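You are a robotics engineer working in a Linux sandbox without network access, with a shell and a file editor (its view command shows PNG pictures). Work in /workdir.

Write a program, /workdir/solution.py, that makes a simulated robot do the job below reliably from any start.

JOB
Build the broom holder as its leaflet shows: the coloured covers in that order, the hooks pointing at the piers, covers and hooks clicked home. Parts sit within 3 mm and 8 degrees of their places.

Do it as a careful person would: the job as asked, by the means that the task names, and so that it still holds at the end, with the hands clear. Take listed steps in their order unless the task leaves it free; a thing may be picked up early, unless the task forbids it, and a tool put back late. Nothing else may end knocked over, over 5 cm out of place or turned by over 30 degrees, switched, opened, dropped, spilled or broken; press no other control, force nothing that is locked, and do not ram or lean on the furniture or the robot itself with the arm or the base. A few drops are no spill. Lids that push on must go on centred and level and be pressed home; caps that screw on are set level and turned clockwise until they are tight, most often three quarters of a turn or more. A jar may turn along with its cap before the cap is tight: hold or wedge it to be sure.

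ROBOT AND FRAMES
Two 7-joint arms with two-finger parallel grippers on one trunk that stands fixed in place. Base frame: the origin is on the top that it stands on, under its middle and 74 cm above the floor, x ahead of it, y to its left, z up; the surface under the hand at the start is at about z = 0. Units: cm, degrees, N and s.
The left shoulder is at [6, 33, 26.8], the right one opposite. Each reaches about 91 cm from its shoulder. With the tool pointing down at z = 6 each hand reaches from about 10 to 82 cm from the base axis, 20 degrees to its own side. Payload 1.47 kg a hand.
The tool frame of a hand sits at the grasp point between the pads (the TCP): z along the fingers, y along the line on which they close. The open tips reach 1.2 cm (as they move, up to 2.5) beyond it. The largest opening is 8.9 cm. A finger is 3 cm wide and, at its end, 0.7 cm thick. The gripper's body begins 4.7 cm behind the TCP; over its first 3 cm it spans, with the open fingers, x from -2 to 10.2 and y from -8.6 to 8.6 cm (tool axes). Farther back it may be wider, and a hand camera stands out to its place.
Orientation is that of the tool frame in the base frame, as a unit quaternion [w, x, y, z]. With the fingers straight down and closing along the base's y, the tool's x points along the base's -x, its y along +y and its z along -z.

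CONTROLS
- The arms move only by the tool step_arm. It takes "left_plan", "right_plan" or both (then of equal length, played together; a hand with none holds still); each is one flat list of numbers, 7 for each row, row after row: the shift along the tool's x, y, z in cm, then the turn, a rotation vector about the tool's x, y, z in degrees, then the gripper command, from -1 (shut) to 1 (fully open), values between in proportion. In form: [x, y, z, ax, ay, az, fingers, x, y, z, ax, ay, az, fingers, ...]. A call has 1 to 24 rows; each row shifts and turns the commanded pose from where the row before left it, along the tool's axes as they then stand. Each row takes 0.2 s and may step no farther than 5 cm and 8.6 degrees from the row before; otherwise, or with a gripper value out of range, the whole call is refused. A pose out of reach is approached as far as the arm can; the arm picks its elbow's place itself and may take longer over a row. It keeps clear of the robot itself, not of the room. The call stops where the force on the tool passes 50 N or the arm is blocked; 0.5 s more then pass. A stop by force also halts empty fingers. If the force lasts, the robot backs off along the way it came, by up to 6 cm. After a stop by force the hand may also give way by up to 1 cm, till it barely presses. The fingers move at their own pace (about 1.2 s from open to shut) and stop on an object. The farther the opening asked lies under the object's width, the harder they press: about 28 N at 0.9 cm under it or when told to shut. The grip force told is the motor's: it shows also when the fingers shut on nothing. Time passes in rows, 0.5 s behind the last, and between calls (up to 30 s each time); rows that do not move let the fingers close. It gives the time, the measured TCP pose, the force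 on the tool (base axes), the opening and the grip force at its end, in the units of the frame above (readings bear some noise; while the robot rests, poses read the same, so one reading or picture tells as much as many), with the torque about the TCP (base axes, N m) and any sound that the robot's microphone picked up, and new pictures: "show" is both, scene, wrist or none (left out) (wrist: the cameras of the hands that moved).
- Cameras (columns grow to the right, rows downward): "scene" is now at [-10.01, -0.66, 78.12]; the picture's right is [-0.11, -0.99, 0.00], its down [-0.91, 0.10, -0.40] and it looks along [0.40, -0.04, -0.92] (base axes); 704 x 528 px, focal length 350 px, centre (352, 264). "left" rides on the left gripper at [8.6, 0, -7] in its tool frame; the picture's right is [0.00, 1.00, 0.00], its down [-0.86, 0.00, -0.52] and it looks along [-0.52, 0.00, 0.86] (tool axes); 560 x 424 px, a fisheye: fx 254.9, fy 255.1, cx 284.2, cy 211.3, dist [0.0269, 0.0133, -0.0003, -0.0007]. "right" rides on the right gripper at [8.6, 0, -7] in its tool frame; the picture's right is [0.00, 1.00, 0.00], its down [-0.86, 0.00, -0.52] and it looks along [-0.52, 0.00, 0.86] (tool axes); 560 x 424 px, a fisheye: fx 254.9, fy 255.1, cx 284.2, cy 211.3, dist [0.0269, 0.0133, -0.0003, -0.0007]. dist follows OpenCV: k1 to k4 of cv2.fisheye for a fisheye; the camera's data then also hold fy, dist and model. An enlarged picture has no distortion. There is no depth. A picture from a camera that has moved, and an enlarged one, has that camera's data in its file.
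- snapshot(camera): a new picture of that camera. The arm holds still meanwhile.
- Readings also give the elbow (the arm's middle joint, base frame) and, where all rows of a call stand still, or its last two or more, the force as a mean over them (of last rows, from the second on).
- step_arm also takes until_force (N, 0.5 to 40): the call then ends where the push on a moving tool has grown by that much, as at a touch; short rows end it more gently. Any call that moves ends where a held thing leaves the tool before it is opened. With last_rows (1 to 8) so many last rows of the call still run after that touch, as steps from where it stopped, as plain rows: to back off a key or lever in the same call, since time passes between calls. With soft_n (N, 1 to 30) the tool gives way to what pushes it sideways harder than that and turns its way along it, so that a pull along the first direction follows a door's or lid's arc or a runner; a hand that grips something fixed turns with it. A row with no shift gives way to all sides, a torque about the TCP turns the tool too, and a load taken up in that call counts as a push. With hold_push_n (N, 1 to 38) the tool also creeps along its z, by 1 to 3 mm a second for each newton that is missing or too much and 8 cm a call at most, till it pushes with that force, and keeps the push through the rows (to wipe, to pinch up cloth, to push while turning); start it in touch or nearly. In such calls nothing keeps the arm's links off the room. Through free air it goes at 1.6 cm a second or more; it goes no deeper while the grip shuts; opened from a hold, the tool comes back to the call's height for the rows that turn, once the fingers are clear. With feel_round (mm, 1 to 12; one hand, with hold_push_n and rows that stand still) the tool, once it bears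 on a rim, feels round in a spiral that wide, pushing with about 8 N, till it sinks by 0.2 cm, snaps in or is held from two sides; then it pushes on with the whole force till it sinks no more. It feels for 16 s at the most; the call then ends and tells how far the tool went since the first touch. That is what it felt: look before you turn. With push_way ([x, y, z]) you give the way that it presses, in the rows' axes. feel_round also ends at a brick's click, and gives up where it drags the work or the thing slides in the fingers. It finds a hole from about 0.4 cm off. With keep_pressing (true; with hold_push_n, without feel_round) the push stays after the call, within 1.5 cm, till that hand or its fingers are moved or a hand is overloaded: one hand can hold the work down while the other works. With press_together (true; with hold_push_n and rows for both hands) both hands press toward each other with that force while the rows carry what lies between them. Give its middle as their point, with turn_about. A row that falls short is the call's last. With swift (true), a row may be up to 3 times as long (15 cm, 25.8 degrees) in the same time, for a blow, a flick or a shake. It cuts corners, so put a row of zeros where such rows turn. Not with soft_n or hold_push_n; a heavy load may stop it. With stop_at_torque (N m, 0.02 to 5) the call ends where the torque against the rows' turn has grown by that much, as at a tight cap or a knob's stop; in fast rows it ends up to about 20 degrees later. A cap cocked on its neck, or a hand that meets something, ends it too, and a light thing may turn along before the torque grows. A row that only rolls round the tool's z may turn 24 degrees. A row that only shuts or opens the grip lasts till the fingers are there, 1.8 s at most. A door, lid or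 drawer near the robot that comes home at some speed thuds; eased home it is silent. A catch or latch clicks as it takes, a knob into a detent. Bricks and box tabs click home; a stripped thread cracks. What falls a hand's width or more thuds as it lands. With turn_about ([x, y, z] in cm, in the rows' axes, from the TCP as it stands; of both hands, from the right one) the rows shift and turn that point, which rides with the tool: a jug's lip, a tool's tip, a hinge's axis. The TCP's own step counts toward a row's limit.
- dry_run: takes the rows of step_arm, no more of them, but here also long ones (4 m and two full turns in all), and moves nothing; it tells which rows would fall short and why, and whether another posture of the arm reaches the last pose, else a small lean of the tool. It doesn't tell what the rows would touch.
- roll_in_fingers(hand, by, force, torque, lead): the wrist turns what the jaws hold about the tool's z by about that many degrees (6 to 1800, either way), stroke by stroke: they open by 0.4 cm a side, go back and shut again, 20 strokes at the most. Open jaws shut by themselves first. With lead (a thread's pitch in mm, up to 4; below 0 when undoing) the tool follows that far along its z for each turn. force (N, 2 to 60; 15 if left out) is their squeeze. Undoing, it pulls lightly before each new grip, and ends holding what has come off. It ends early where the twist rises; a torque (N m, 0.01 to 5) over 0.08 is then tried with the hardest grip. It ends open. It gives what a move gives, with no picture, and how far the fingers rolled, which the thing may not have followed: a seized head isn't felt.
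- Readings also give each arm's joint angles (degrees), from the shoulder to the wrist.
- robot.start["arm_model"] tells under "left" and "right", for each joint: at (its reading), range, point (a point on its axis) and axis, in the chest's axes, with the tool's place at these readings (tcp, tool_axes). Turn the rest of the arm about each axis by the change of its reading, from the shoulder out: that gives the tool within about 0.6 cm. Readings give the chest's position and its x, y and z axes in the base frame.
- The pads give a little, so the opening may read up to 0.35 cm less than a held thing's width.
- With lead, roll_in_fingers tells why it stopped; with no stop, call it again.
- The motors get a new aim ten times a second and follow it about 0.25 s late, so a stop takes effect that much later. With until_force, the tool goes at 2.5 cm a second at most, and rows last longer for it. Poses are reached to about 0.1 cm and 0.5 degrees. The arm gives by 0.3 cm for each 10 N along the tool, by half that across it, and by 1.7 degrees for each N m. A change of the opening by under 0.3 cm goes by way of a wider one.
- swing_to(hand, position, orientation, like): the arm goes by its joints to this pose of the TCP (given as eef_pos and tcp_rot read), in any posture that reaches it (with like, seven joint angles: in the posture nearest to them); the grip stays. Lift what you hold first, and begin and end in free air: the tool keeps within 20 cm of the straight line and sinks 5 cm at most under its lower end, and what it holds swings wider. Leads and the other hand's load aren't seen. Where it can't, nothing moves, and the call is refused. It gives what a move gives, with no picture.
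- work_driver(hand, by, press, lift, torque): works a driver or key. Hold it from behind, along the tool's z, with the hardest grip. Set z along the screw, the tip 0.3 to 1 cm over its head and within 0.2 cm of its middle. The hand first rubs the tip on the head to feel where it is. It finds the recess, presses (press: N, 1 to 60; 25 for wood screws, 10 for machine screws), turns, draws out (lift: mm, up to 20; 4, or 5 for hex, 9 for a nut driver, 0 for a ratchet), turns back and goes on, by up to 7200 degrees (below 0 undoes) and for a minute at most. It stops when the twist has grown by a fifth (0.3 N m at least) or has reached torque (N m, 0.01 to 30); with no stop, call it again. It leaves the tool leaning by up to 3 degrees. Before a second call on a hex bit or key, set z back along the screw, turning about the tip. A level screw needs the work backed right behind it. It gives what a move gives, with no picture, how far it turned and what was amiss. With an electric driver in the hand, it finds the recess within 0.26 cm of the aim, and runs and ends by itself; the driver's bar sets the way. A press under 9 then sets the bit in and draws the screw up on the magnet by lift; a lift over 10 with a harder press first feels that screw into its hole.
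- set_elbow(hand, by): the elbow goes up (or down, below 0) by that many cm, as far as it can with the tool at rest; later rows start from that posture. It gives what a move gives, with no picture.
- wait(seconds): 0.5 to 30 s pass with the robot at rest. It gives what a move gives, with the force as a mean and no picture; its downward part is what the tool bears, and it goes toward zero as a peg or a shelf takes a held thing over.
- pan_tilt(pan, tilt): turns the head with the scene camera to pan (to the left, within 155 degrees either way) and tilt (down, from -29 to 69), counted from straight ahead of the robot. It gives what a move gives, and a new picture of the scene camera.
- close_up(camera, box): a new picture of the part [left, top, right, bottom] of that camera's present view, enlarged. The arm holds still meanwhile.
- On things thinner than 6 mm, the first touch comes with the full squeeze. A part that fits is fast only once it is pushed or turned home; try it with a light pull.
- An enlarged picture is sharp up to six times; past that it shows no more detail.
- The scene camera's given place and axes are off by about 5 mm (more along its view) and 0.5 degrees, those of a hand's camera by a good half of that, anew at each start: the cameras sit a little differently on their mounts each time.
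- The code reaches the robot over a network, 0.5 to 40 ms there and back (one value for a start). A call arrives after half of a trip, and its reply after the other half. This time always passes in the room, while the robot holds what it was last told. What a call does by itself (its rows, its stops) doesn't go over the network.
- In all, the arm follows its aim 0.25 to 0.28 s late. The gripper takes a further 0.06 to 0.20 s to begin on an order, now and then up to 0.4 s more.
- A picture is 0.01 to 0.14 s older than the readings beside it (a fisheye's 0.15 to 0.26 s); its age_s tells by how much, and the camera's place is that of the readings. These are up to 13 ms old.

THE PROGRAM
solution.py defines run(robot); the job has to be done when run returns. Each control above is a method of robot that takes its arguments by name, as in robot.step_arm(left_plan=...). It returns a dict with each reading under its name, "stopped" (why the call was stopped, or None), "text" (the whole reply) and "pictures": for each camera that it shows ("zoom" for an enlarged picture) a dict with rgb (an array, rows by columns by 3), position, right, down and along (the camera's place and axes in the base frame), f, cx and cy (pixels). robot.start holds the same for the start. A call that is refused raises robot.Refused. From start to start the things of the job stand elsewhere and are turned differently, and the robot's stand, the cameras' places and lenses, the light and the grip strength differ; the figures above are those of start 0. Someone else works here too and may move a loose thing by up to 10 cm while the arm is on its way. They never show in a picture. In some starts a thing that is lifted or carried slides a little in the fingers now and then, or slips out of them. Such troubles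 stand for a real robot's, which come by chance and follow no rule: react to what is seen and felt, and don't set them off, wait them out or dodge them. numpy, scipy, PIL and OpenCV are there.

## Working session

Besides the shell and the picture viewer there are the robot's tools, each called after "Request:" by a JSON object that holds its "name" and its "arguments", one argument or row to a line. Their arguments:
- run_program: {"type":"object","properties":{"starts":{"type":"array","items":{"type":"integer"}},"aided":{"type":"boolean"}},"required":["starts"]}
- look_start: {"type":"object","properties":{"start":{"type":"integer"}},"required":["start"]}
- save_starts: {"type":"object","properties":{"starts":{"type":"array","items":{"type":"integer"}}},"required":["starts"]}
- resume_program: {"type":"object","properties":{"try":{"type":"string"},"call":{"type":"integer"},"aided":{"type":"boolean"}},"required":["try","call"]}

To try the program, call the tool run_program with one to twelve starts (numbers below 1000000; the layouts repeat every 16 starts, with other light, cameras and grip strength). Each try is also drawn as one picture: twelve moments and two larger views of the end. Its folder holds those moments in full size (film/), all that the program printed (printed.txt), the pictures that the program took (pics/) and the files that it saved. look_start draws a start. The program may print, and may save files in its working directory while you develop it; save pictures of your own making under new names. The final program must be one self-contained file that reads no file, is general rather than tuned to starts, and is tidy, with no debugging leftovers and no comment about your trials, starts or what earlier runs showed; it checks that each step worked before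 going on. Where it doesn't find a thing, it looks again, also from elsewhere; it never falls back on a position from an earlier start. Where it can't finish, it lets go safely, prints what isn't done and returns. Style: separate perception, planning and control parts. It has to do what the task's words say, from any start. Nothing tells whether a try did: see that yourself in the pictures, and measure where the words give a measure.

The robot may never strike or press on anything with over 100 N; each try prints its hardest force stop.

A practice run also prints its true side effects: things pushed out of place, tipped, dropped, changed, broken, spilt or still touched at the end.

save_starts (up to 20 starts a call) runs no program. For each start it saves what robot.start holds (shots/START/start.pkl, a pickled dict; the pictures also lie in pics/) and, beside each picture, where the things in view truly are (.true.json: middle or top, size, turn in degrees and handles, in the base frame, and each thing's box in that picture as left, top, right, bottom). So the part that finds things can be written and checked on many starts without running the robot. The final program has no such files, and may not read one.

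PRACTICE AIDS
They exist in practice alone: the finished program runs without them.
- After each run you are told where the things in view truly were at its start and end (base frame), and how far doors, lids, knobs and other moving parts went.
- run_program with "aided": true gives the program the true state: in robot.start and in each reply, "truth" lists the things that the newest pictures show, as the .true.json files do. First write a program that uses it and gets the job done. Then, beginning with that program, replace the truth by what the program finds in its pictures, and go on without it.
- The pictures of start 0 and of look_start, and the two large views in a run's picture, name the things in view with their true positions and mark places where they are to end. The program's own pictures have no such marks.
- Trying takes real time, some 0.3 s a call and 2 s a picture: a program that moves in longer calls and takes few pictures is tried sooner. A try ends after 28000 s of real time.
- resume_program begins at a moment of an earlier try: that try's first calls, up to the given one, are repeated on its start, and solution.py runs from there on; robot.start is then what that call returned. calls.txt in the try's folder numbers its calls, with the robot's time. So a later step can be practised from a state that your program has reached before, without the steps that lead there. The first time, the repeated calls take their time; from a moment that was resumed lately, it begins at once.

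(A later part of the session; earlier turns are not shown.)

Request:
{"name": "run_program", "arguments": {
  "starts": [224,225,226]
}}

```text
start 224: the program ran to its end; ended at 436 s after 305 calls; force stops 0; side effects: none; picture: runs/014_start224/film.png
truly, at the start (base frame, cm): holder rail middle [27.2, -5.2, 3.5], turned -91.0 degrees; rubber roller middle [4.3, 13.4, 1.4], turned 140.0 degrees; steel axle middle [18.3, 30.7, 2.9], turned -90.0 degrees; rubber roller middle [38.1, 6.4, 1.4], turned 0.0 degrees; steel axle middle [18.3, 26.3, 2.9], turned -90.0 degrees; rubber roller middle [45.0, 25.4, 1.4], turned 67.0 degrees; steel axle middle [18.3, 21.9, 2.9], turned -90.0 degrees; rubber roller middle [37.4, -11.3, 1.4], turned -148.0 degrees; red cover middle [44.7, -40.3, 0.6], turned -168.0 degrees; yellow cover middle [37.3, -32.3, 1.0], turned -90.0 degrees; green cover middle [35.5, -42.0, 1.0], turned 140.0 degrees; blue cover middle [27.4, -29.3, 1.0], turned -90.0 degrees; cloth hook middle [14.6, -28.6, 2.7], turned 1.0 degrees; cloth hook middle [15.6, -37.0, 2.1], turned 0.0 degrees; cloth hook middle [15.7, -44.7, 2.7], turned 75.0 degrees; cloth hook middle [23.7, -34.0, 2.8], turned -90.0 degrees
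truly, at the end (base frame, cm): holder rail middle [27.2, -5.2, 3.5], turned -91.0 degrees; rubber roller middle [4.3, 13.4, 1.4], turned 140.0 degrees; steel axle middle [28.8, -1.2, 3.6], turned -162.0 degrees; rubber roller middle [38.1, 6.4, 1.4], turned 0.0 degrees; rubber roller middle [45.0, 25.4, 1.4], turned 67.0 degrees; steel axle middle [18.3, 21.9, 2.9], turned -90.0 degrees; rubber roller middle [37.4, -11.3, 1.4], turned -148.0 degrees; red cover middle [44.7, -40.3, 0.6], turned -168.0 degrees; yellow cover middle [37.3, -32.3, 1.0], turned -90.0 degrees; green cover middle [35.5, -42.0, 1.0], turned 140.0 degrees; blue cover middle [27.4, -29.3, 1.0], turned -90.0 degrees; cloth hook middle [14.6, -28.6, 2.7], turned 1.0 degrees; cloth hook middle [15.6, -37.0, 2.1], turned 0.0 degrees; cloth hook middle [15.7, -44.7, 2.7], turned 75.0 degrees; cloth hook middle [23.7, -34.0, 2.8], turned -90.0 degrees; cloth hook middle [23.3, -48.7, 0.8], turned 119.0 degrees
no way to bring the axle to its place.
Trying again: there is no way to bring the axle to its place.
Trying again: there is no way to bring the axle to its place.
Trying again: there is no way to bring the axle to its place.
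Trying again: there is no way to bring the axle to its place.
Trying again: there is no way to bring the axle to its place.
Trying again: there is no way to bring the axle to its place.
Trying again: there is no way to bring the axle to its place.
Trying again: there is no way to bring the axle to its place.
Trying again: there is no way to bring the axle to its place.
Trying again: there is no way to bring the axle to its place.
Trying again: there is no way to bring the axle to its place.
Trying again: there is no way to bring the axle to its place.
Trying again: there is no way to bring the axle to its place.
Trying again: there is no way to bring the axle to its place.
Trying again: there is no way to bring the axle to its place.
Trying again: there is no way to bring the axle to its place.
Trying again: there is no way to bring the axle to its place.
Trying again: there is no way to bring the axle to its place.
Trying again: there is no way to bring the axle to its place.
Trying again: there is no way to bring the axle to its place.
Trying again: there is no way to bring the axle to its place.
Trying again: there is no way to bring the axle to its place.
Trying again: there is no way to bring the axle to its place.
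Trying again: there is no way to bring the axle to its place.
Trying again: there is no way to bring the axle to its place.
Trying again: there is no way to bring the axle to its place.
Trying again: there is no way to bring the axle to its place.
Trying again: there is no way to bring the axle to its place.
Trying again: there is no way to bring the axle to its place.
Trying again: there is no way to bring the axle to its place.
Trying again: there is no way to bring the axle to its place.
Trying again: there is no way to bring the axle to its place.
Trying again: there is no way to bring the axle to its place.
Trying again: there is no way to bring the axle to its place.
Trying again: there is no way to bring the axle to its place.
Trying again: there is no way to bring the axle to its place.
Trying again: there is no way to bring the axle to its place.
Not done: 3 of the axles are not fitted.
Not done: 4 of the rollers are not fitted.
Not done: 4 of the covers are not fitted.
Not done: 5 of the hooks are not fitted.

start 225: the program ran to its end; ended at 477 s after 953 calls; force stops 0; side effects: none; picture: runs/014_start225/film.png
truly, at the start (base frame, cm): holder rail middle [37.5, 1.7, 3.5], turned -89.0 degrees; steel axle middle [30.3, 41.4, 2.9], turned -92.0 degrees; rubber roller middle [50.9, 27.2, 1.8], turned -162.0 degrees; steel axle middle [30.2, 37.0, 2.9], turned -92.0 degrees; rubber roller middle [17.3, 15.3, 1.4], turned -161.0 degrees; steel axle middle [30.1, 32.6, 2.9], turned -92.0 degrees; rubber roller middle [48.7, 3.9, 1.4], turned -134.0 degrees; steel axle middle [29.9, 28.2, 2.9], turned -92.0 degrees; rubber roller middle [21.0, 36.4, 1.4], turned -124.0 degrees; red cover middle [49.3, -39.5, 1.0], turned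 -98.0 degrees; yellow cover middle [48.9, -31.0, 1.0], turned -94.0 degrees; green cover middle [41.2, -38.9, 1.0], turned -94.0 degrees; blue cover middle [41.9, -30.5, 1.0], turned -94.0 degrees; cloth hook middle [29.3, -18.4, 2.3], turned -87.0 degrees; cloth hook middle [29.4, -33.7, 2.8], turned -94.0 degrees; cloth hook middle [16.2, -27.4, 2.3], turned 17.0 degrees
truly, at the end (base frame, cm): holder rail middle [37.6, 1.6, 3.5], turned -89.0 degrees; steel axle middle [38.8, 12.7, 4.5], turned -79.0 degrees; rubber roller middle [51.0, 27.2, 1.8], turned -162.0 degrees; steel axle middle [38.9, 4.7, 4.5], turned -99.0 degrees; rubber roller middle [17.3, 15.3, 1.4], turned -161.0 degrees; steel axle middle [39.1, -3.3, 4.5], turned 163.0 degrees; rubber roller middle [48.7, 3.9, 1.4], turned -134.0 degrees; steel axle middle [39.2, -11.4, 4.5], turned -120.0 degrees; rubber roller middle [47.7, 35.4, 1.8], turned 159.0 degrees; red cover middle [49.3, -39.5, 1.0], turned -98.0 degrees; yellow cover middle [48.9, -31.0, 1.0], turned -94.0 degrees; green cover middle [41.2, -38.9, 1.0], turned -94.0 degrees; blue cover middle [41.9, -30.5, 1.0], turned -94.0 degrees; cloth hook middle [29.3, -18.4, 2.3], turned -87.0 degrees; cloth hook middle [29.4, -33.7, 2.8], turned -94.0 degrees; cloth hook middle [16.2, -27.4, 2.3], turned 17.0 degrees
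lace.
Trying again: there is no way to bring the roller to its place.
Trying again: there is no way to bring the roller to its place.
Trying again: there is no way to bring the roller to its place.
Trying again: there is no way to bring the roller to its place.
Trying again: there is no way to bring the roller to its place.
Trying again: there is no way to bring the roller to its place.
Trying again: there is no way to bring the roller to its place.
Trying again: there is no way to bring the roller to its place.
Trying again: there is no way to bring the roller to its place.
Trying again: there is no way to bring the roller to its place.
Trying again: there is no way to bring the roller to its place.
Trying again: there is no way to bring the roller to its place.
Trying again: there is no way to bring the roller to its place.
Trying again: there is no way to bring the roller to its place.
Trying again: there is no way to bring the roller to its place.
Trying again: there is no way to bring the roller to its place.
Trying again: there is no way to bring the roller to its place.
Trying again: there is no way to bring the roller to its place.
Trying again: there is no way to bring the roller to its place.
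Trying again: there is no way to bring the roller to its place.
Trying again: there is no way to bring the roller to its place.
Trying again: there is no way to bring the roller to its place.
Trying again: there is no way to bring the roller to its place.
Trying again: there is no way to bring the roller to its place.
Trying again: there is no way to bring the roller to its place.
Trying again: there is no way to bring the roller to its place.
Trying again: there is no way to bring the roller to its place.
Trying again: there is no way to bring the roller to its place.
Trying again: there is no way to bring the roller to its place.
Trying again: there is no way to bring the roller to its place.
Trying again: there is no way to bring the roller to its place.
Trying again: there is no way to bring the roller to its place.
Trying again: there is no way to bring the roller to its place.
Trying again: there is no way to bring the roller to its place.
Trying again: there is no way to bring the roller to its place.
Trying again: there is no way to bring the roller to its place.
Trying again: there is no way to bring the roller to its place.
Not done: 4 of the rollers are not fitted.
Not done: 4 of the covers are not fitted.
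Not done: 5 of the hooks are not fitted.

start 226: the program ran to its end; ended at 516 s after 317 calls; force stops 0; side effects: none; picture: runs/014_start226/film.png
truly, at the start (base frame, cm): holder rail middle [36.8, -18.7, 3.5], turned -88.0 degrees; steel axle middle [28.3, 20.1, 2.9], turned -90.0 degrees; rubber roller middle [47.5, -4.6, 1.4], turned 90.0 degrees; steel axle middle [28.3, 15.7, 2.9], turned -90.0 degrees; rubber roller middle [49.8, -12.1, 1.4], turned 157.0 degrees; steel axle middle [28.3, 11.3, 2.9], turned -90.0 degrees; rubber roller middle [14.6, 22.2, 1.4], turned 46.0 degrees; steel axle middle [28.3, 6.9, 2.9], turned -90.0 degrees; rubber roller middle [11.3, 9.3, 1.4], turned -171.0 degrees; red cover middle [46.3, -57.7, 1.0], turned -62.0 degrees; yellow cover middle [47.3, -47.3, 1.0], turned -90.0 degrees; green cover middle [40.3, -55.7, 1.0], turned -90.0 degrees; blue cover middle [40.3, -47.3, 1.0], turned -90.0 degrees; cloth hook middle [23.2, -39.1, 2.3], turned -59.0 degrees; cloth hook middle [17.8, -52.8, 2.3], turned -10.0 degrees; cloth hook middle [29.3, -59.4, 2.7], turned -126.0 degrees
truly, at the end (base frame, cm): holder rail middle [36.8, -18.7, 3.5], turned -88.0 degrees; steel axle middle [37.9, -7.6, 4.5], turned -77.0 degrees; rubber roller middle [47.5, -4.6, 1.4], turned 90.0 degrees; steel axle middle [38.1, -15.6, 4.5], turned -78.0 degrees; rubber roller middle [49.8, -12.1, 1.4], turned 157.0 degrees; steel axle middle [38.4, -23.6, 4.5], turned -78.0 degrees; rubber roller middle [37.9, -7.6, 4.6], turned -3.0 degrees; steel axle middle [38.7, -31.6, 4.5], turned -36.0 degrees; rubber roller middle [11.3, 9.2, 1.4], turned -171.0 degrees; red cover middle [46.3, -57.7,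 1.0], turned -62.0 degrees; yellow cover middle [47.3, -47.3, 1.0], turned -90.0 degrees; green cover middle [40.3, -55.7, 1.0], turned -90.0 degrees; blue cover middle [40.3, -47.3, 1.0], turned -90.0 degrees; cloth hook middle [23.2, -39.1, 2.3], turned -59.0 degrees; cloth hook middle [17.8, -52.8, 2.3], turned -10.0 degrees; cloth hook middle [29.3, -59.4, 2.7], turned -126.0 degrees
lace.
Trying again: there is no way to bring the roller to its place.
Trying again: there is no way to bring the roller to its place.
Trying again: there is no way to bring the roller to its place.
Trying again: there is no way to bring the roller to its place.
Trying again: there is no way to bring the roller to its place.
Trying again: there is no way to bring the roller to its place.
Trying again: there is no way to bring the roller to its place.
Trying again: there is no way to bring the roller to its place.
Trying again: there is no way to bring the roller to its place.
Trying again: there is no way to bring the roller to its place.
Trying again: there is no way to bring the roller to its place.
Trying again: there is no way to bring the roller to its place.
Trying again: there is no way to bring the roller to its place.
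Trying again: there is no way to bring the roller to its place.
Trying again: there is no way to bring the roller to its place.
Trying again: there is no way to bring the roller to its place.
Trying again: there is no way to bring the roller to its place.
Trying again: there is no way to bring the roller to its place.
Trying again: there is no way to bring the roller to its place.
Trying again: there is no way to bring the roller to its place.
Trying again: there is no way to bring the roller to its place.
Trying again: there is no way to bring the roller to its place.
Trying again: there is no way to bring the roller to its place.
Trying again: there is no way to bring the roller to its place.
Trying again: there is no way to bring the roller to its place.
Trying again: there is no way to bring the roller to its place.
Trying again: there is no way to bring the roller to its place.
Trying again: there is no way to bring the roller to its place.
Trying again: there is no way to bring the roller to its place.
Trying again: there is no way to bring the roller to its place.
Trying again: there is no way to bring the roller to its place.
Trying again: there is no way to bring the roller to its place.
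Trying again: there is no way to bring the roller to its place.
Trying again: there is no way to bring the roller to its place.
Trying again: there is no way to bring the roller to its place.
Trying again: there is no way to bring the roller to its place.
Trying again: there is no way to bring the roller to its place.
Not done: 3 of the rollers are not fitted.
Not done: 4 of the covers are not fitted.
Not done: 5 of the hooks are not fitted.
```

```bash
cd /workdir; wc -l src/*.py; cat src/j_job.py
```

```text
    12 src/0_head.py
   119 src/a_geometry.py
   153 src/b_models.py
   252 src/c_edges.py
   387 src/d_search.py
   129 src/e_world.py
   187 src/f_arms.py
   279 src/g_grasps.py
   179 src/h_control.py
   158 src/i_scout.py
   284 src/j_job.py
  2139 total
# --------------------------------------------------------------------------
# Control 3: picking, fitting and checking, in the order of the leaflet
# --------------------------------------------------------------------------

class Job(Scout):
    """Builds the holder."""

    HOVER = 0.35  # how far above the first contact a guarded descent begins
    AIMS = np.vstack([np.zeros((2, 3)), ring(0.17, 0, corners=6)[[0, 3, 1, 4, 2, 5]]])  # the tries at a seat
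    PATIENCE = 9000.0  # seconds on the robot's clock

    def __init__(self, robot):
        super().__init__(robot)
        self.failed = []  # the tool poses at which a pick went wrong
        self.mislaid = []  # parts to be looked for, near their last poses
        self.unsure = True  # whether the table has to be surveyed
        self.tries_left = 0  # to fit the part that is held, before it is put down
        self.presses = Counter()

    # ---- picking

    def approach(self, part, target):
        """Bring a hand to where it can see a part and take it with a grip that suits the target."""
        source = lying_site(self.world, part)
        plans = plan_picks(self.nearest_first(part.middle), part.kind, source, target)
        fresh = (plan for plan in plans if not any((np.array(gap(plan[2][1], T)) < (0.6, 12)).all() for T in self.failed))
        for hand, grip, path, postures in itertools.islice(fresh, 12):
            hand.set_opening(source.opening(path[1], grip.width))
            if self.go(hand, path[0], postures[0]) and hand.can_glide(path[1:]):
                return hand, grip, path
        return None

    def confirm(self, hand, part):
        """See that a part still lies where it was found; gives the small move by which it is off."""
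        view, others = hand.view(part.middle, 4.5), self.world.near(part.middle, 12, part)
        guess = slid([view], part.kind.shape, part.pose, 0.5, others)
        T, share = fit_shape([view], part.kind.shape, guess, level_doubt(0.3, 0.01, 3), (0.25, 0.12, 0.06), others)
        if share < 0.5:
            self.mislay(part)
            raise Setback(f'the {part.name} was not where it had been')
        move, part.pose = T @ inverse(part.pose), T
        return move

    def mislay(self, part):
        self.world.loose.remove(part)
        self.mislaid.append(part)

    def pick(self, part, hand, grip, path):
        """Take the part from where the hand hovers, and lift it clear."""
        back, at, lifted = self.confirm(hand, part) @ path
        if gap(back, hand.aim)[0] > 0.1:
            hand.swing(back)
        hand.glide(at, 0.5, until_force=6.0)
        reached, wide = gap(hand.tool, at)[0] < 0.45, hand.opening
        if reached:
            hand.set_opening(0)
        if not reached or abs(hand.width - grip.width) > 0.35:
            self.failed.append(at)
            hand.set_opening(wide)
            hand.glide(back, 1.0)
            self.mislay(part)
            raise Setback(f'the {part.name} was not gripped')
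        held = inverse(grip.pose)
        off = difference(inverse(hand.tool) @ at @ held, held) * [1, 0, 1, 0, 1, 0]
        self.world.loose.remove(part)
        hand.load, hand.held_width = Part(part.kind, nudge(held, off), part.colour), hand.width
        hand.glide(lifted, 0.5, until_force=25.0)

    # ---- carrying

    def sight_load(self, hand, touched_at=None):
        """Measure how the part sits in the fingers; touched_at is the height that a touch suggests for it."""
        guess, shape = hand.tool @ hand.load.pose, hand.load.kind.shape
        view = hand.view(carry(guess, shape.middle), 4.0)
        T, share = find_load(view, shape, guess, touched_at)
        if share > 0.4:
            hand.load.pose = inverse(view.tool) @ T

    def bring(self, hand, site, suits=lambda pose: True):
        """Carry the load to above the best of a site's poses, one that suits if there is any; gives that pose."""
        held = hand.load.pose
        some, others = itertools.tee(itertools.islice(site.ways(hand, inverse(held), hand.width), 16))
        ways = itertools.chain((way for way in some if suits(way[1][1] @ held)), others)
        for _, (back, at, lifted), postures in itertools.islice(ways, 6):
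            if self.go(hand, lifted, postures[2]) and hand.can_glide([at, back]):
                return at @ held
        raise Setback(f'there is no way to bring the {hand.load.name} to its place')

    def deliver(self, hand, site, **wishes):
        """Bring the load to a site and measure it there; plans anew if it has slid in the fingers."""
        for _ in range(3):
            held = hand.load.pose
            pose = self.bring(hand, site, **wishes)
            self.sight_load(hand)
            if alike(hand.load.kind, held, hand.load.pose, 0.3, 5):
                break
        return pose

    def let_go(self, hand, site):
        """Open the fingers and draw them back along themselves."""
        opening = site.opening(hand.tool, hand.width)
        hand.load = None
        hand.set_opening(opening)
        tips = carry(hand.aim, finger_points(hand.width))[:, 2].min()
        hand.glide(hand.aim @ shift(0, 0, -max((CRUISE - tips) / -hand.aim[2, 2], 4.0)), 1.0)

    def put_down(self, hand, site):
        """Set the load down at a resting site."""
        part = hand.load
        pose = self.deliver(hand, site, suits=lambda T: leads_on(self.world, self.hands, Part(part.kind, T, part.colour)))
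        goal = pose @ inverse(part.pose)
        hand.swing(shift(0, 0, 1.0) @ goal)
        hand.glide(shift(0, 0, -0.8) @ goal, 0.15, until_force=2.5)
        self.let_go(hand, site)
        self.mislaid.append(Part(part.kind, pose, part.colour))

    # ---- fitting

    def push(self, hand, goal, clicks, forces=(4.0, 7.0, 10.0)):
        """Lower the hand in ever firmer touches till it is at the goal, or a part snaps; gives its height above it."""
        before = self.link.clicks
        for force in forces:
            hand.glide(shift(0, 0, -0.5) @ goal, 0.2, until_force=force)
            above = hand.tool[2, 3] - goal[2, 3]
            if self.link.clicks > before:
                return 0.0
            if above < 0.15 and not clicks:
                break
        return above

    def insert(self, hand):
        """Fit the load to one of its seats."""
        world, part, kind = self.world, hand.load, hand.load.kind
        pose = self.deliver(hand, seat_site(world, part))
        for aside in self.AIMS:
            pose = self.sight_rail(hand) @ pose
            goal = shift(*aside) @ pose @ inverse(part.pose)
            hover = shift(0, 0, kind.entry + self.HOVER) @ goal
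            if not hand.swing(hover):
                raise Setback(f'the {part.name} did not get to its seat')
            above = self.push(hand, goal, kind.clicks)
            if above < 0.5 * min(kind.entry, 1.0):
                break
            self.sight_load(hand, pose[2, 3] + kind.entry)
            hand.glide(shift(0, 0, 1.5 + max(above - kind.entry, 0)) @ hover, 0.5)
        else:
            self.tries_left = 0
            raise Setback(f'the {part.name} did not go in')
        self.let_go(hand, seat_site(world, part))
        part.pose = min(world.seats_for(kind, part.colour), key=lambda seat: misfit(kind, world.rail @ seat, pose)[0])
        world.fitted.append(part)
        self.check_fit(hand, part, [hand.view(carry(world.rail, part.middle), 4.5)])

    def sits_home(self, views, part):
        """Whether a fitted part is seen in its seat."""
        seat = self.world.rail @ part.pose
        others = self.world.near(seat[:3, 3], 14, part)
        T, share = fit_shape(views, part.kind.shape, seat, [0.1, 0.1, 0.3, 2, 2, 3], (0.3, 0.15, 0.08), others)
        return share > 0.45 and alike(part.kind, T, seat, 0.25, 6)

    def check_fit(self, hand, part, views):
        """See a part in its seat; if these views do not show it there, it has to be looked for."""
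        if self.sits_home(views, part):
            return
        self.world.fitted.remove(part)
        self.mislaid.append(Part(part.kind, self.world.rail @ part.pose, part.colour))
        self.sight_rail(hand)
        raise Setback(f'the {part.name} is not seen in its seat')

    def press(self, part):
        """Press a fitted part down with the shut finger tips."""
        self.presses[part] += 1
        for hand in self.nearest_first(carry(self.world.rail, part.middle)):
            for _, (above, at), postures in itertools.islice(pressing_ways(self.world, hand, part), 3):
                if self.go(hand, above, postures[0]):
                    above, at = self.sight_rail(hand) @ np.array([above, at])
                    hand.set_opening(0)
                    if hand.swing(shift(0, 0, 0.6) @ at):
                        self.push(hand, shift(0, 0, -0.5) @ at, True, (4.0, 8.0, 12.0))
                    return hand.glide(above)

    def unclicked(self):
        """The covers and hooks that may not have snapped home, the likeliest first."""
        parts = [part for part in self.world.fitted[::-1] if part.kind.clicks]
        return sorted(parts, key=self.presses.__getitem__) if self.link.clicks < len(parts) else []

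    # ---- the order of the work

    def fetch(self, kind):
        """Pick up the handiest part of a kind; if none can go straight to its seat, lay one down afresh."""
        world = self.world
        parts = sorted((part for part in world.loose if part.kind is kind),
                       key=lambda part: (world.floor(part.middle) < PLATE_Z, abs(part.pose[2, 2]) < 0.9, -part.middle[1]))
        for part in parts:
            plan = self.approach(part, seat_site(world, part))
            if plan:
                self.tries_left = 2
                return self.pick(part, *plan)
        for rests, part in itertools.product((kind.rests[:1], kind.rests[1:]), parts):
            site = resting_site(world, self.hands, part, rests)
            plan = self.approach(part, site)
            if plan:
                self.pick(part, *plan)
                return self.put_down(plan[0], site)
        self.failed.clear()
        world.loose = [part for part in world.loose if part.kind is not kind]
        self.unsure = True
        raise Setback(f'no {kind.name} is found that can be gripped')

    def look_for(self, part):
        """Look for a part round its last pose; if it is not there, the whole table has to be surveyed."""
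        lacking = self.world.lacking(part.kind, part.colour)
        self.inspect(part.middle, part.material)
        self.unsure |= self.world.lacking(part.kind, part.colour) >= lacking > 0

    def check_all(self):
        """See all covers and hooks in their seats; they keep the rollers and axles in theirs."""
        hand = self.nearest_first(self.world.rail[:3, 3])[0]
        views = self.rail_views(hand)
        self.world.rail = align_rail(views, self.world.rail, 0.8, self.world.on_rail())[0]
        for part in [part for part in self.world.fitted if part.kind.clicks]:
            self.check_fit(hand, part, views)

    def advance(self):
        """Do the next thing that the job needs; tells whether it is done."""
        world = self.world
        hand = next((hand for hand in self.hands if hand.load), None)
        kind = next((kind for kind in STEPS if world.seats_for(kind)), None)
        to_press = [part for part in self.unclicked() if self.presses[part] < 2]
        if hand and self.tries_left:
            self.tries_left -= 1
            self.insert(hand)
        elif hand:
            part = Part(hand.load.kind, hand.tool @ hand.load.pose)
            self.put_down(hand, resting_site(world, [hand], part, part.kind.rests))
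        elif self.mislaid:
            self.look_for(self.mislaid.pop())
        elif self.unsure:
            self.survey()
            self.unsure = False
        elif to_press:
            self.press(to_press[0])
        elif kind:
            self.fetch(kind)
        else:
            self.check_all()
            return True
        return False

    def build(self):
        self.begin()
        setbacks = 0
        while setbacks < 40 and self.link.readings['t'] < self.PATIENCE:
            try:
                if self.advance():
                    return
            except (Setback, self.link.robot.Refused) as setback:
                print(f'Trying again: {setback}.')
                setbacks += 1
                if isinstance(setback, Slip):
                    self.mislaid.append(setback.part)

    def finish(self):
        """Let go of everything, clear the hands away and tell what is not done."""
        for hand in self.hands:
            if hand.load:
                hand.load = None
                hand.glide(shift(0, 0, -hand.aim[2, 3]) @ hand.aim, 0.5, until_force=3.0)
                hand.set_opening(hand.width + 1.5)
        for hand in list(self.busy):
            self.park(hand)
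        for kind in STEPS:
            if self.world.seats_for(kind):
                print(f'Not done: {len(self.world.seats_for(kind))} of the {kind.name}s are not fitted.')
        if self.unclicked():
            print('Not done: not all covers and hooks were heard to click home.')


def run(robot):
    job = Job(robot)
    try:
        job.build()
    finally:
        job.finish()
```

```bash
cd /workdir; cat src/g_grasps.py
```

```text
# --------------------------------------------------------------------------
# Planning 2: where to look from, how to grip, and where to put things down
# --------------------------------------------------------------------------

CRUISE = 9.8  # the hands and their loads travel above this height
CLUTTER = block((-30, 90), (-120, 120), (0, 7.3))


def facing_down(camera_heading, lean=0.0):
    """The tool's axes with the camera on that side of it; a lean tips the camera's side up."""
    return turn(Z, camera_heading) @ turn(Y, -lean) @ turn(X, 180)


def camera_at(hand, point, axes):
    """The tool pose with these axes that puts the camera at a point."""
    return shift(*(point - (axes @ hand.camera.mount)[:3, 3])) @ axes


def airspace(world):
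    return Obstacles(world.tall_things() + [CLUTTER])


def in_reach(hand, paths, costs, world, batch=8):
    """Yield (cost, path, postures) for those paths of tool poses that the arm can follow, cheap ones first."""
    order = [k for k in np.argsort(costs) if np.isfinite(costs[k])]
    tall, ready = Obstacles(world.tall_things() + [CLUTTER.at(shift(0, 0, -5))]), []
    for first in range(0, len(order), batch):
        chosen = order[first:first + batch]
        for k, postures, strain in zip(chosen, *hand.arm.reach([paths[k] for k in chosen], hand.posture, tall)):
            if postures is not None:
                heapq.heappush(ready, (costs[k] + strain, k, postures))
        while ready and (first + batch >= len(order) or ready[0][0] < costs[order[first + batch]] + 0.7):
            cost, k, postures = heapq.heappop(ready)
            yield cost, paths[k], postures


def look_poses(hand, world, point, distance, taken, without=None):
    """Yield tool poses and postures that show a point from another side than the views taken."""
    axes = np.array([facing_down(h, lean) for lean in (-15, 0, 15, 30, 45, 60) for h in range(0, 360, 15)])
    sight = (axes @ hand.camera.mount)[:, :3, :3] @ unit(np.array([0, -0.12, 1]))
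    poses = np.array([camera_at(hand, point - distance * ray, T) for ray, T in zip(sight, axes)])
    slant = np.degrees(np.arccos(-sight[:, 2]))
    costs = ((slant - 33) / 30) ** 2 + 0.004 * np.array([gap(T, hand.tool)[1] for T in poses])
    for view in taken:
        apart = np.degrees(np.arccos(np.clip(sight @ unit(point - view.camera[:3, 3]), -1, 1)))
        costs += 4 * np.maximum(0, 1 - apart / 60) ** 2
    costs += 0.5 * sum(solid.meets(point, -sight, distance) for solid in world.solids(without))
    for solid, aside in itertools.product(world.tall_things(), ring(2.0, 0, corners=4)):
        costs += 1.0 * solid.meets(point + aside, -sight, distance)
    costs += 0.5 * np.maximum(0, hand.arm.foot[0] - poses[:, 0, 3])
    costs[airspace(world).least(poses, hand.riders(), 3.0) < 2.0] = np.inf
    for _, (pose,), (posture,) in in_reach(hand, poses[:, None], costs, world):
        yield pose, posture


def thickness(solids, xs, zs):
    """For a grid in x and z, the least and the greatest y of the solids (nan where there is none)."""
    cells = np.stack(np.meshgrid(xs, [0.0], zs, [1.0], indexing='ij'), -1)[:, 0, :, 0]
    low, high = np.full((2, len(xs), len(zs)), np.nan)
    for solid in solids:
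        slope = np.where(np.abs(solid.planes[:, 1]) < 1e-6, 1e-6, solid.planes[:, 1])
        y = -(cells @ solid.planes.T) / slope
        first, last = y[..., slope < 0].max(-1), y[..., slope > 0].min(-1)
        low = np.fmin(low, np.where(first < last, first, np.nan))
        high = np.fmax(high, np.where(first < last, last, np.nan))
    return low, high


@dataclass(eq=False)
class Grip:
    """The tool's pose in a part's frame, the width held, and how poor the hold is."""

    pose: np.ndarray
    width: float
    cost: float


def grips_along(shape, axes):
    """All grips with the tool in these axes, the firmest first."""
    solids = placed(shape.solids, inverse(axes))
    corners = carry(inverse(axes), shape.corners)
    (x0, _, z0), (x1, _, z1) = corners.min(0), corners.max(0)
    xs, zs = np.arange(x0 + 0.03, x1, 0.08), np.arange(z0 + 0.03, z1, 0.08)
    low, high = thickness(solids, xs, zs)
    x, z = np.meshgrid(xs, zs, indexing='ij')
    sides = np.arange(-2.7, 2.8, 0.3) + carry(inverse(axes), shape.middle)[0]
    grips = []
    for side, tip in itertools.product(sides, np.arange(z0 + 0.3, min(z0 + 3.0, z1 + 0.9), 0.12)):
        beyond = np.where(np.isnan(low), np.inf, np.maximum(np.abs(x - side) - 1.5, z - tip))
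        if (beyond < -0.08).sum() < 4:
            continue
        left, right = low[beyond < 0.15].min(), high[beyond < 0.15].max()
        pinched = (beyond < -0.08) & (low < left + 0.04) & (high > right - 0.04)
        if pinched.sum() < 4 or right - left < 0.6:
            continue
        across, along, width = x[pinched], z[pinched], round(right - left, 1)
        cost = (0.25 / np.hypot(across.std(), along.std()) + 0.06 / (along.std() + 0.02)
                + 0.2 * abs(across.mean() - side) + 0.15 * max(0, tip - z0 - 2.1) + 0.02 * width)
        grips.append(Grip(axes @ shift(side, (left + right) / 2, tip - finger_tip(width)), width, cost))
    return sorted(grips, key=lambda grip: grip.cost)


@functools.lru_cache(maxsize=None)
def grip_families(kind):
    """Lists of grips, one list for each way in which the tool may stand to the part."""
    angles = range(-90, 90, 15) if len(kind.symmetries) > 1 else range(-180, 180, 15)
    families = []
    for closing, angle in itertools.product(kind.pinches, angles):
        along = X if closing[2] else -Z
        families.append(grips_along(kind.shape, frame(np.cross(closing, along), closing, along, (0, 0, 0)) @ turn(Y, angle)))
    return [family for family in families if family]


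def tilt_of(poses):
    return np.degrees(np.arccos(np.clip(-poses[..., 2, 2], -1, 1)))


class Site:
    """A place to fetch a part from or to bring it to: the part's possible poses there, and what is round it."""

    SLACK = 0.8  # the least by which the fingers open wider than the part

    def __init__(self, world, part, poses, costs=0.0, steepest=66.0, fussiness=0.5):
        self.world, self.shape, self.poses = world, part.kind.shape, np.reshape(poses, (-1, 4, 4))
        self.costs, self.steepest, self.fussiness = costs + np.zeros(len(poses)), steepest, fussiness
        self.obstacles, self.cloths = Obstacles(world.solids(part)), Obstacles(world.cloths)
        self.tall = Obstacles(world.tall_things())

    def leaning(self, grip):
        """For each of the part's poses, what the tool's tilt costs with this grip."""
        tools = self.poses @ grip
        level = np.abs(tools[:, 2, 1]) < 0.7
        return np.where(level & (tilt_of(tools) <= self.steepest), self.costs + self.fussiness * (tilt_of(tools) / 45) ** 2, np.inf)

    def least_lean(self, family):
        return self.leaning(family[0].pose).min(initial=np.inf)

    def crowding(self, grip, width):
        """For each of the part's poses, what tilt and lack of room for the fingers cost with this grip."""
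        costs, tools = self.leaning(grip), self.poses @ grip
        wide, shut = finger_points(round(width + self.SLACK, 1)), finger_points(width)
        for points in (wide[::9], np.vstack([wide, shut])):
            open_ = np.flatnonzero(np.isfinite(costs))
            if len(open_):
                costs[open_[self.obstacles.least(tools[open_], points, 0.2) < 0.1]] = np.inf
        open_ = np.flatnonzero(np.isfinite(costs))
        if len(open_):
            costs[open_] += 1.2 * (0.6 - self.obstacles.least(shift(0, 0, 0.5) @ tools[open_], wide, 0.6))
            costs[open_] += 0.4 * (self.cloths.least(tools[open_], wide, 0.2, table=False) < 0)
        return costs

    def path(self, pose, grip, width):
        """The tool's poses: drawn back from the part, at it, and with the part lifted clear."""
        tool = pose @ grip
        tips = carry(tool, finger_points(width))[:, 2].min()
        lowest = min(tips, carry(pose, self.shape.corners)[:, 2].min())
        back = max((CRUISE - tips) / -tool[2, 2], 4.0)
        return np.array([tool @ shift(0, 0, -back), tool, shift(0, 0, CRUISE - lowest) @ tool])

    def ways(self, hand, grip, width):
        """Yield (cost, path, postures) for the ways in which a hand can visit the site with this grip."""
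        costs = self.crowding(grip, width)
        paths = [self.path(pose, grip, width) if np.isfinite(cost) else None for pose, cost in zip(self.poses, costs)]
        wide = finger_points(round(width + self.SLACK, 1))
        for k in np.flatnonzero(np.isfinite(costs)):
            back, at, up = paths[k]
            swept = np.array([nudge(at, share * difference(end, at)) for end in (back, up) for share in (0, 0.08, 0.2, 0.4, 0.7, 1)])
            body = self.obstacles.least(swept, PALM_POINTS, 2.0).min()
            free = self.tall.least(swept, np.vstack([wide[::4], PALM_POINTS]), 4.0, table=False).min()
            if body < 0.5 or free < 1.3 or self.obstacles.least(swept, wide, 0.2).min() < 0.08:
                costs[k] = np.inf
            costs[k] += 0.3 * (2 - body) + 0.8 * (4 - free) + 0.002 * gap(at, hand.tool)[1]
        yield from in_reach(hand, paths, costs, self.world)

    def opening(self, tool, width):
        """How wide the fingers may open there."""
        options = [round(width + slack, 1) for slack in (1.8, 1.3, self.SLACK)]
        free = [self.obstacles.least((shift(0, 0, 0.4) @ tool)[None], finger_points(wide), 0.35)[0] for wide in options]
        return options[np.argmax(np.array(free) >= free[-1] - 0.02)]


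def best_grip(family, source, target):
    """The grip of a family that suits both sites best, and its cost."""
    best, least = None, np.inf
    floor = source.least_lean(family) + target.least_lean(family)
    for grip in family:
        if grip.cost + floor > least - 0.03:
            break
        cost = grip.cost + source.crowding(grip.pose, grip.width).min()
        if cost < least:
            cost += target.crowding(grip.pose, grip.width).min()
        if cost < least:
            best, least = grip, cost
    return best, least


def plan_picks(hands, kind, source, target):
    """Yield (hand, grip, path, postures) for picks after which the same hand can visit the target, best first.

    The first of the hands is preferred.
    """
    queue, count = [], itertools.count()
    for family in grip_families(kind):
        bound = family[0].cost + source.least_lean(family) + target.least_lean(family)
        if np.isfinite(bound):
            heapq.heappush(queue, (bound, next(count), 'family', family))
    while queue:
        _, _, stage, item = heapq.heappop(queue)
        if stage == 'family':
            grip, cost = best_grip(item, source, target)
            for rank, hand in enumerate(hands if grip else ()):
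                heapq.heappush(queue, (cost + 0.8 * rank, next(count), 'grip', (hand, grip, 0.8 * rank)))
        elif stage == 'grip':
            hand, grip, extra = item
            picks = list(itertools.islice(source.ways(hand, grip.pose, grip.width), 2))
            for placing, _, _ in itertools.islice(target.ways(hand, grip.pose, grip.width), 1 if picks else 0):
                for picking, path, postures in picks:
                    cost = grip.cost + picking + placing + extra - 1.5
                    heapq.heappush(queue, (cost, next(count), 'pick', (hand, grip, path, postures)))
        else:
            yield item


def free_spots(world, hands, part, most):
    """Points on the table or in a tray with room round them and in easy reach, the best first, with their costs."""
    cells = np.mgrid[12:54:1.5, -63:64:1.5, :1].reshape(3, -1).T
    solids = world.solids(part) + world.cloths
    room, headroom = (Obstacles(solid for solid in solids if solid.corners[:, 2].max() > z).clearance(cells + z * Z, most, False)
                      for z, most in ((0.7, 6.0), (2.8, 16.0)))
    radius = np.array([np.linalg.norm(cells - hand.arm.foot, axis=1) for hand in hands])
    costs = 0.03 * np.abs(radius - 40).min(0) + 0.012 * np.linalg.norm(cells - part.middle * [1, 1, 0], axis=1)
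    costs += 0.15 * (6 - room) + 0.05 * (16 - headroom) + np.where(room < 3.3, np.inf, 0)
    spots = []
    while len(spots) < most and np.isfinite(costs.min()):
        cell = cells[costs.argmin()]
        spots.append((cell + world.floor(cell) * Z, costs.min()))
        costs[np.linalg.norm(cells - cell, axis=1) < 9] = np.inf
    return spots


def resting_site(world, hands, part, rests):
    """The site of the poses in which a part may be put down where there is room."""
    kind, poses, costs = part.kind, [], []
    for (spot, toll), (rest, cost) in itertools.product(free_spots(world, hands, part, 6), rests):
        corners = carry(rest, kind.shape.corners)
        lying = shift(*-carry(rest, kind.shape.middle)[:2], -corners[:, 2].min()) @ rest
        outward = min((spot - hand.arm.foot for hand in hands), key=np.linalg.norm)
        for yaw, symmetry in itertools.product(range(0, 360, 30), kind.symmetries[::max(len(kind.symmetries) // 4, 1)]):
            poses.append(shift(*spot) @ turn(Z, yaw) @ lying @ symmetry)
            costs.append(cost + toll + 0.6 * abs(unit(outward) @ poses[-1][:3, 2]))
    return Site(world, part, poses, np.array(costs) - min(costs, default=0))


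def lying_site(world, part):
    return Site(world, part, part.pose @ part.kind.symmetries)


def seat_site(world, part):
    """The site of all the empty seats that suit a part."""
    poses = [world.rail @ seat @ part.kind.symmetries for seat in world.seats_for(part.kind, part.colour)]
    return Site(world, part, np.concatenate(poses), steepest=50.0, fussiness=1.0)


def leads_on(world, hands, part):
    """Whether a part that lay in this pose could be taken to its seat, or at least be stood up."""
    targets = [seat_site(world, part)]
    if abs(part.pose[2, 2]) < 0.9:
        targets.append(resting_site(world, hands, part, part.kind.rests[:1]))
    return any(next(plan_picks(hands, part.kind, lying_site(world, part), target), None) for target in targets)


def pressing_ways(world, hand, part):
    """Yield (cost, path, postures) for setting the shut finger tips just above a fitted part."""
    top = world.rail @ part.pose @ shift(0, 0, part.kind.shape.corners[:, 2].max() + 0.4)
    tools = [shift(*top[:3, 3]) @ facing_down(h, lean) @ shift(0, 0, -finger_tip(0)) for h in range(0, 360, 30) for lean in (0, -15)]
    paths = [[shift(0, 0, CRUISE + 1 - top[2, 3]) @ tool, tool] for tool in tools]
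    yield from in_reach(hand, paths, [0.03 * tilt_of(tool) + 0.004 * gap(tool, hand.tool)[1] for tool in tools], world)
```

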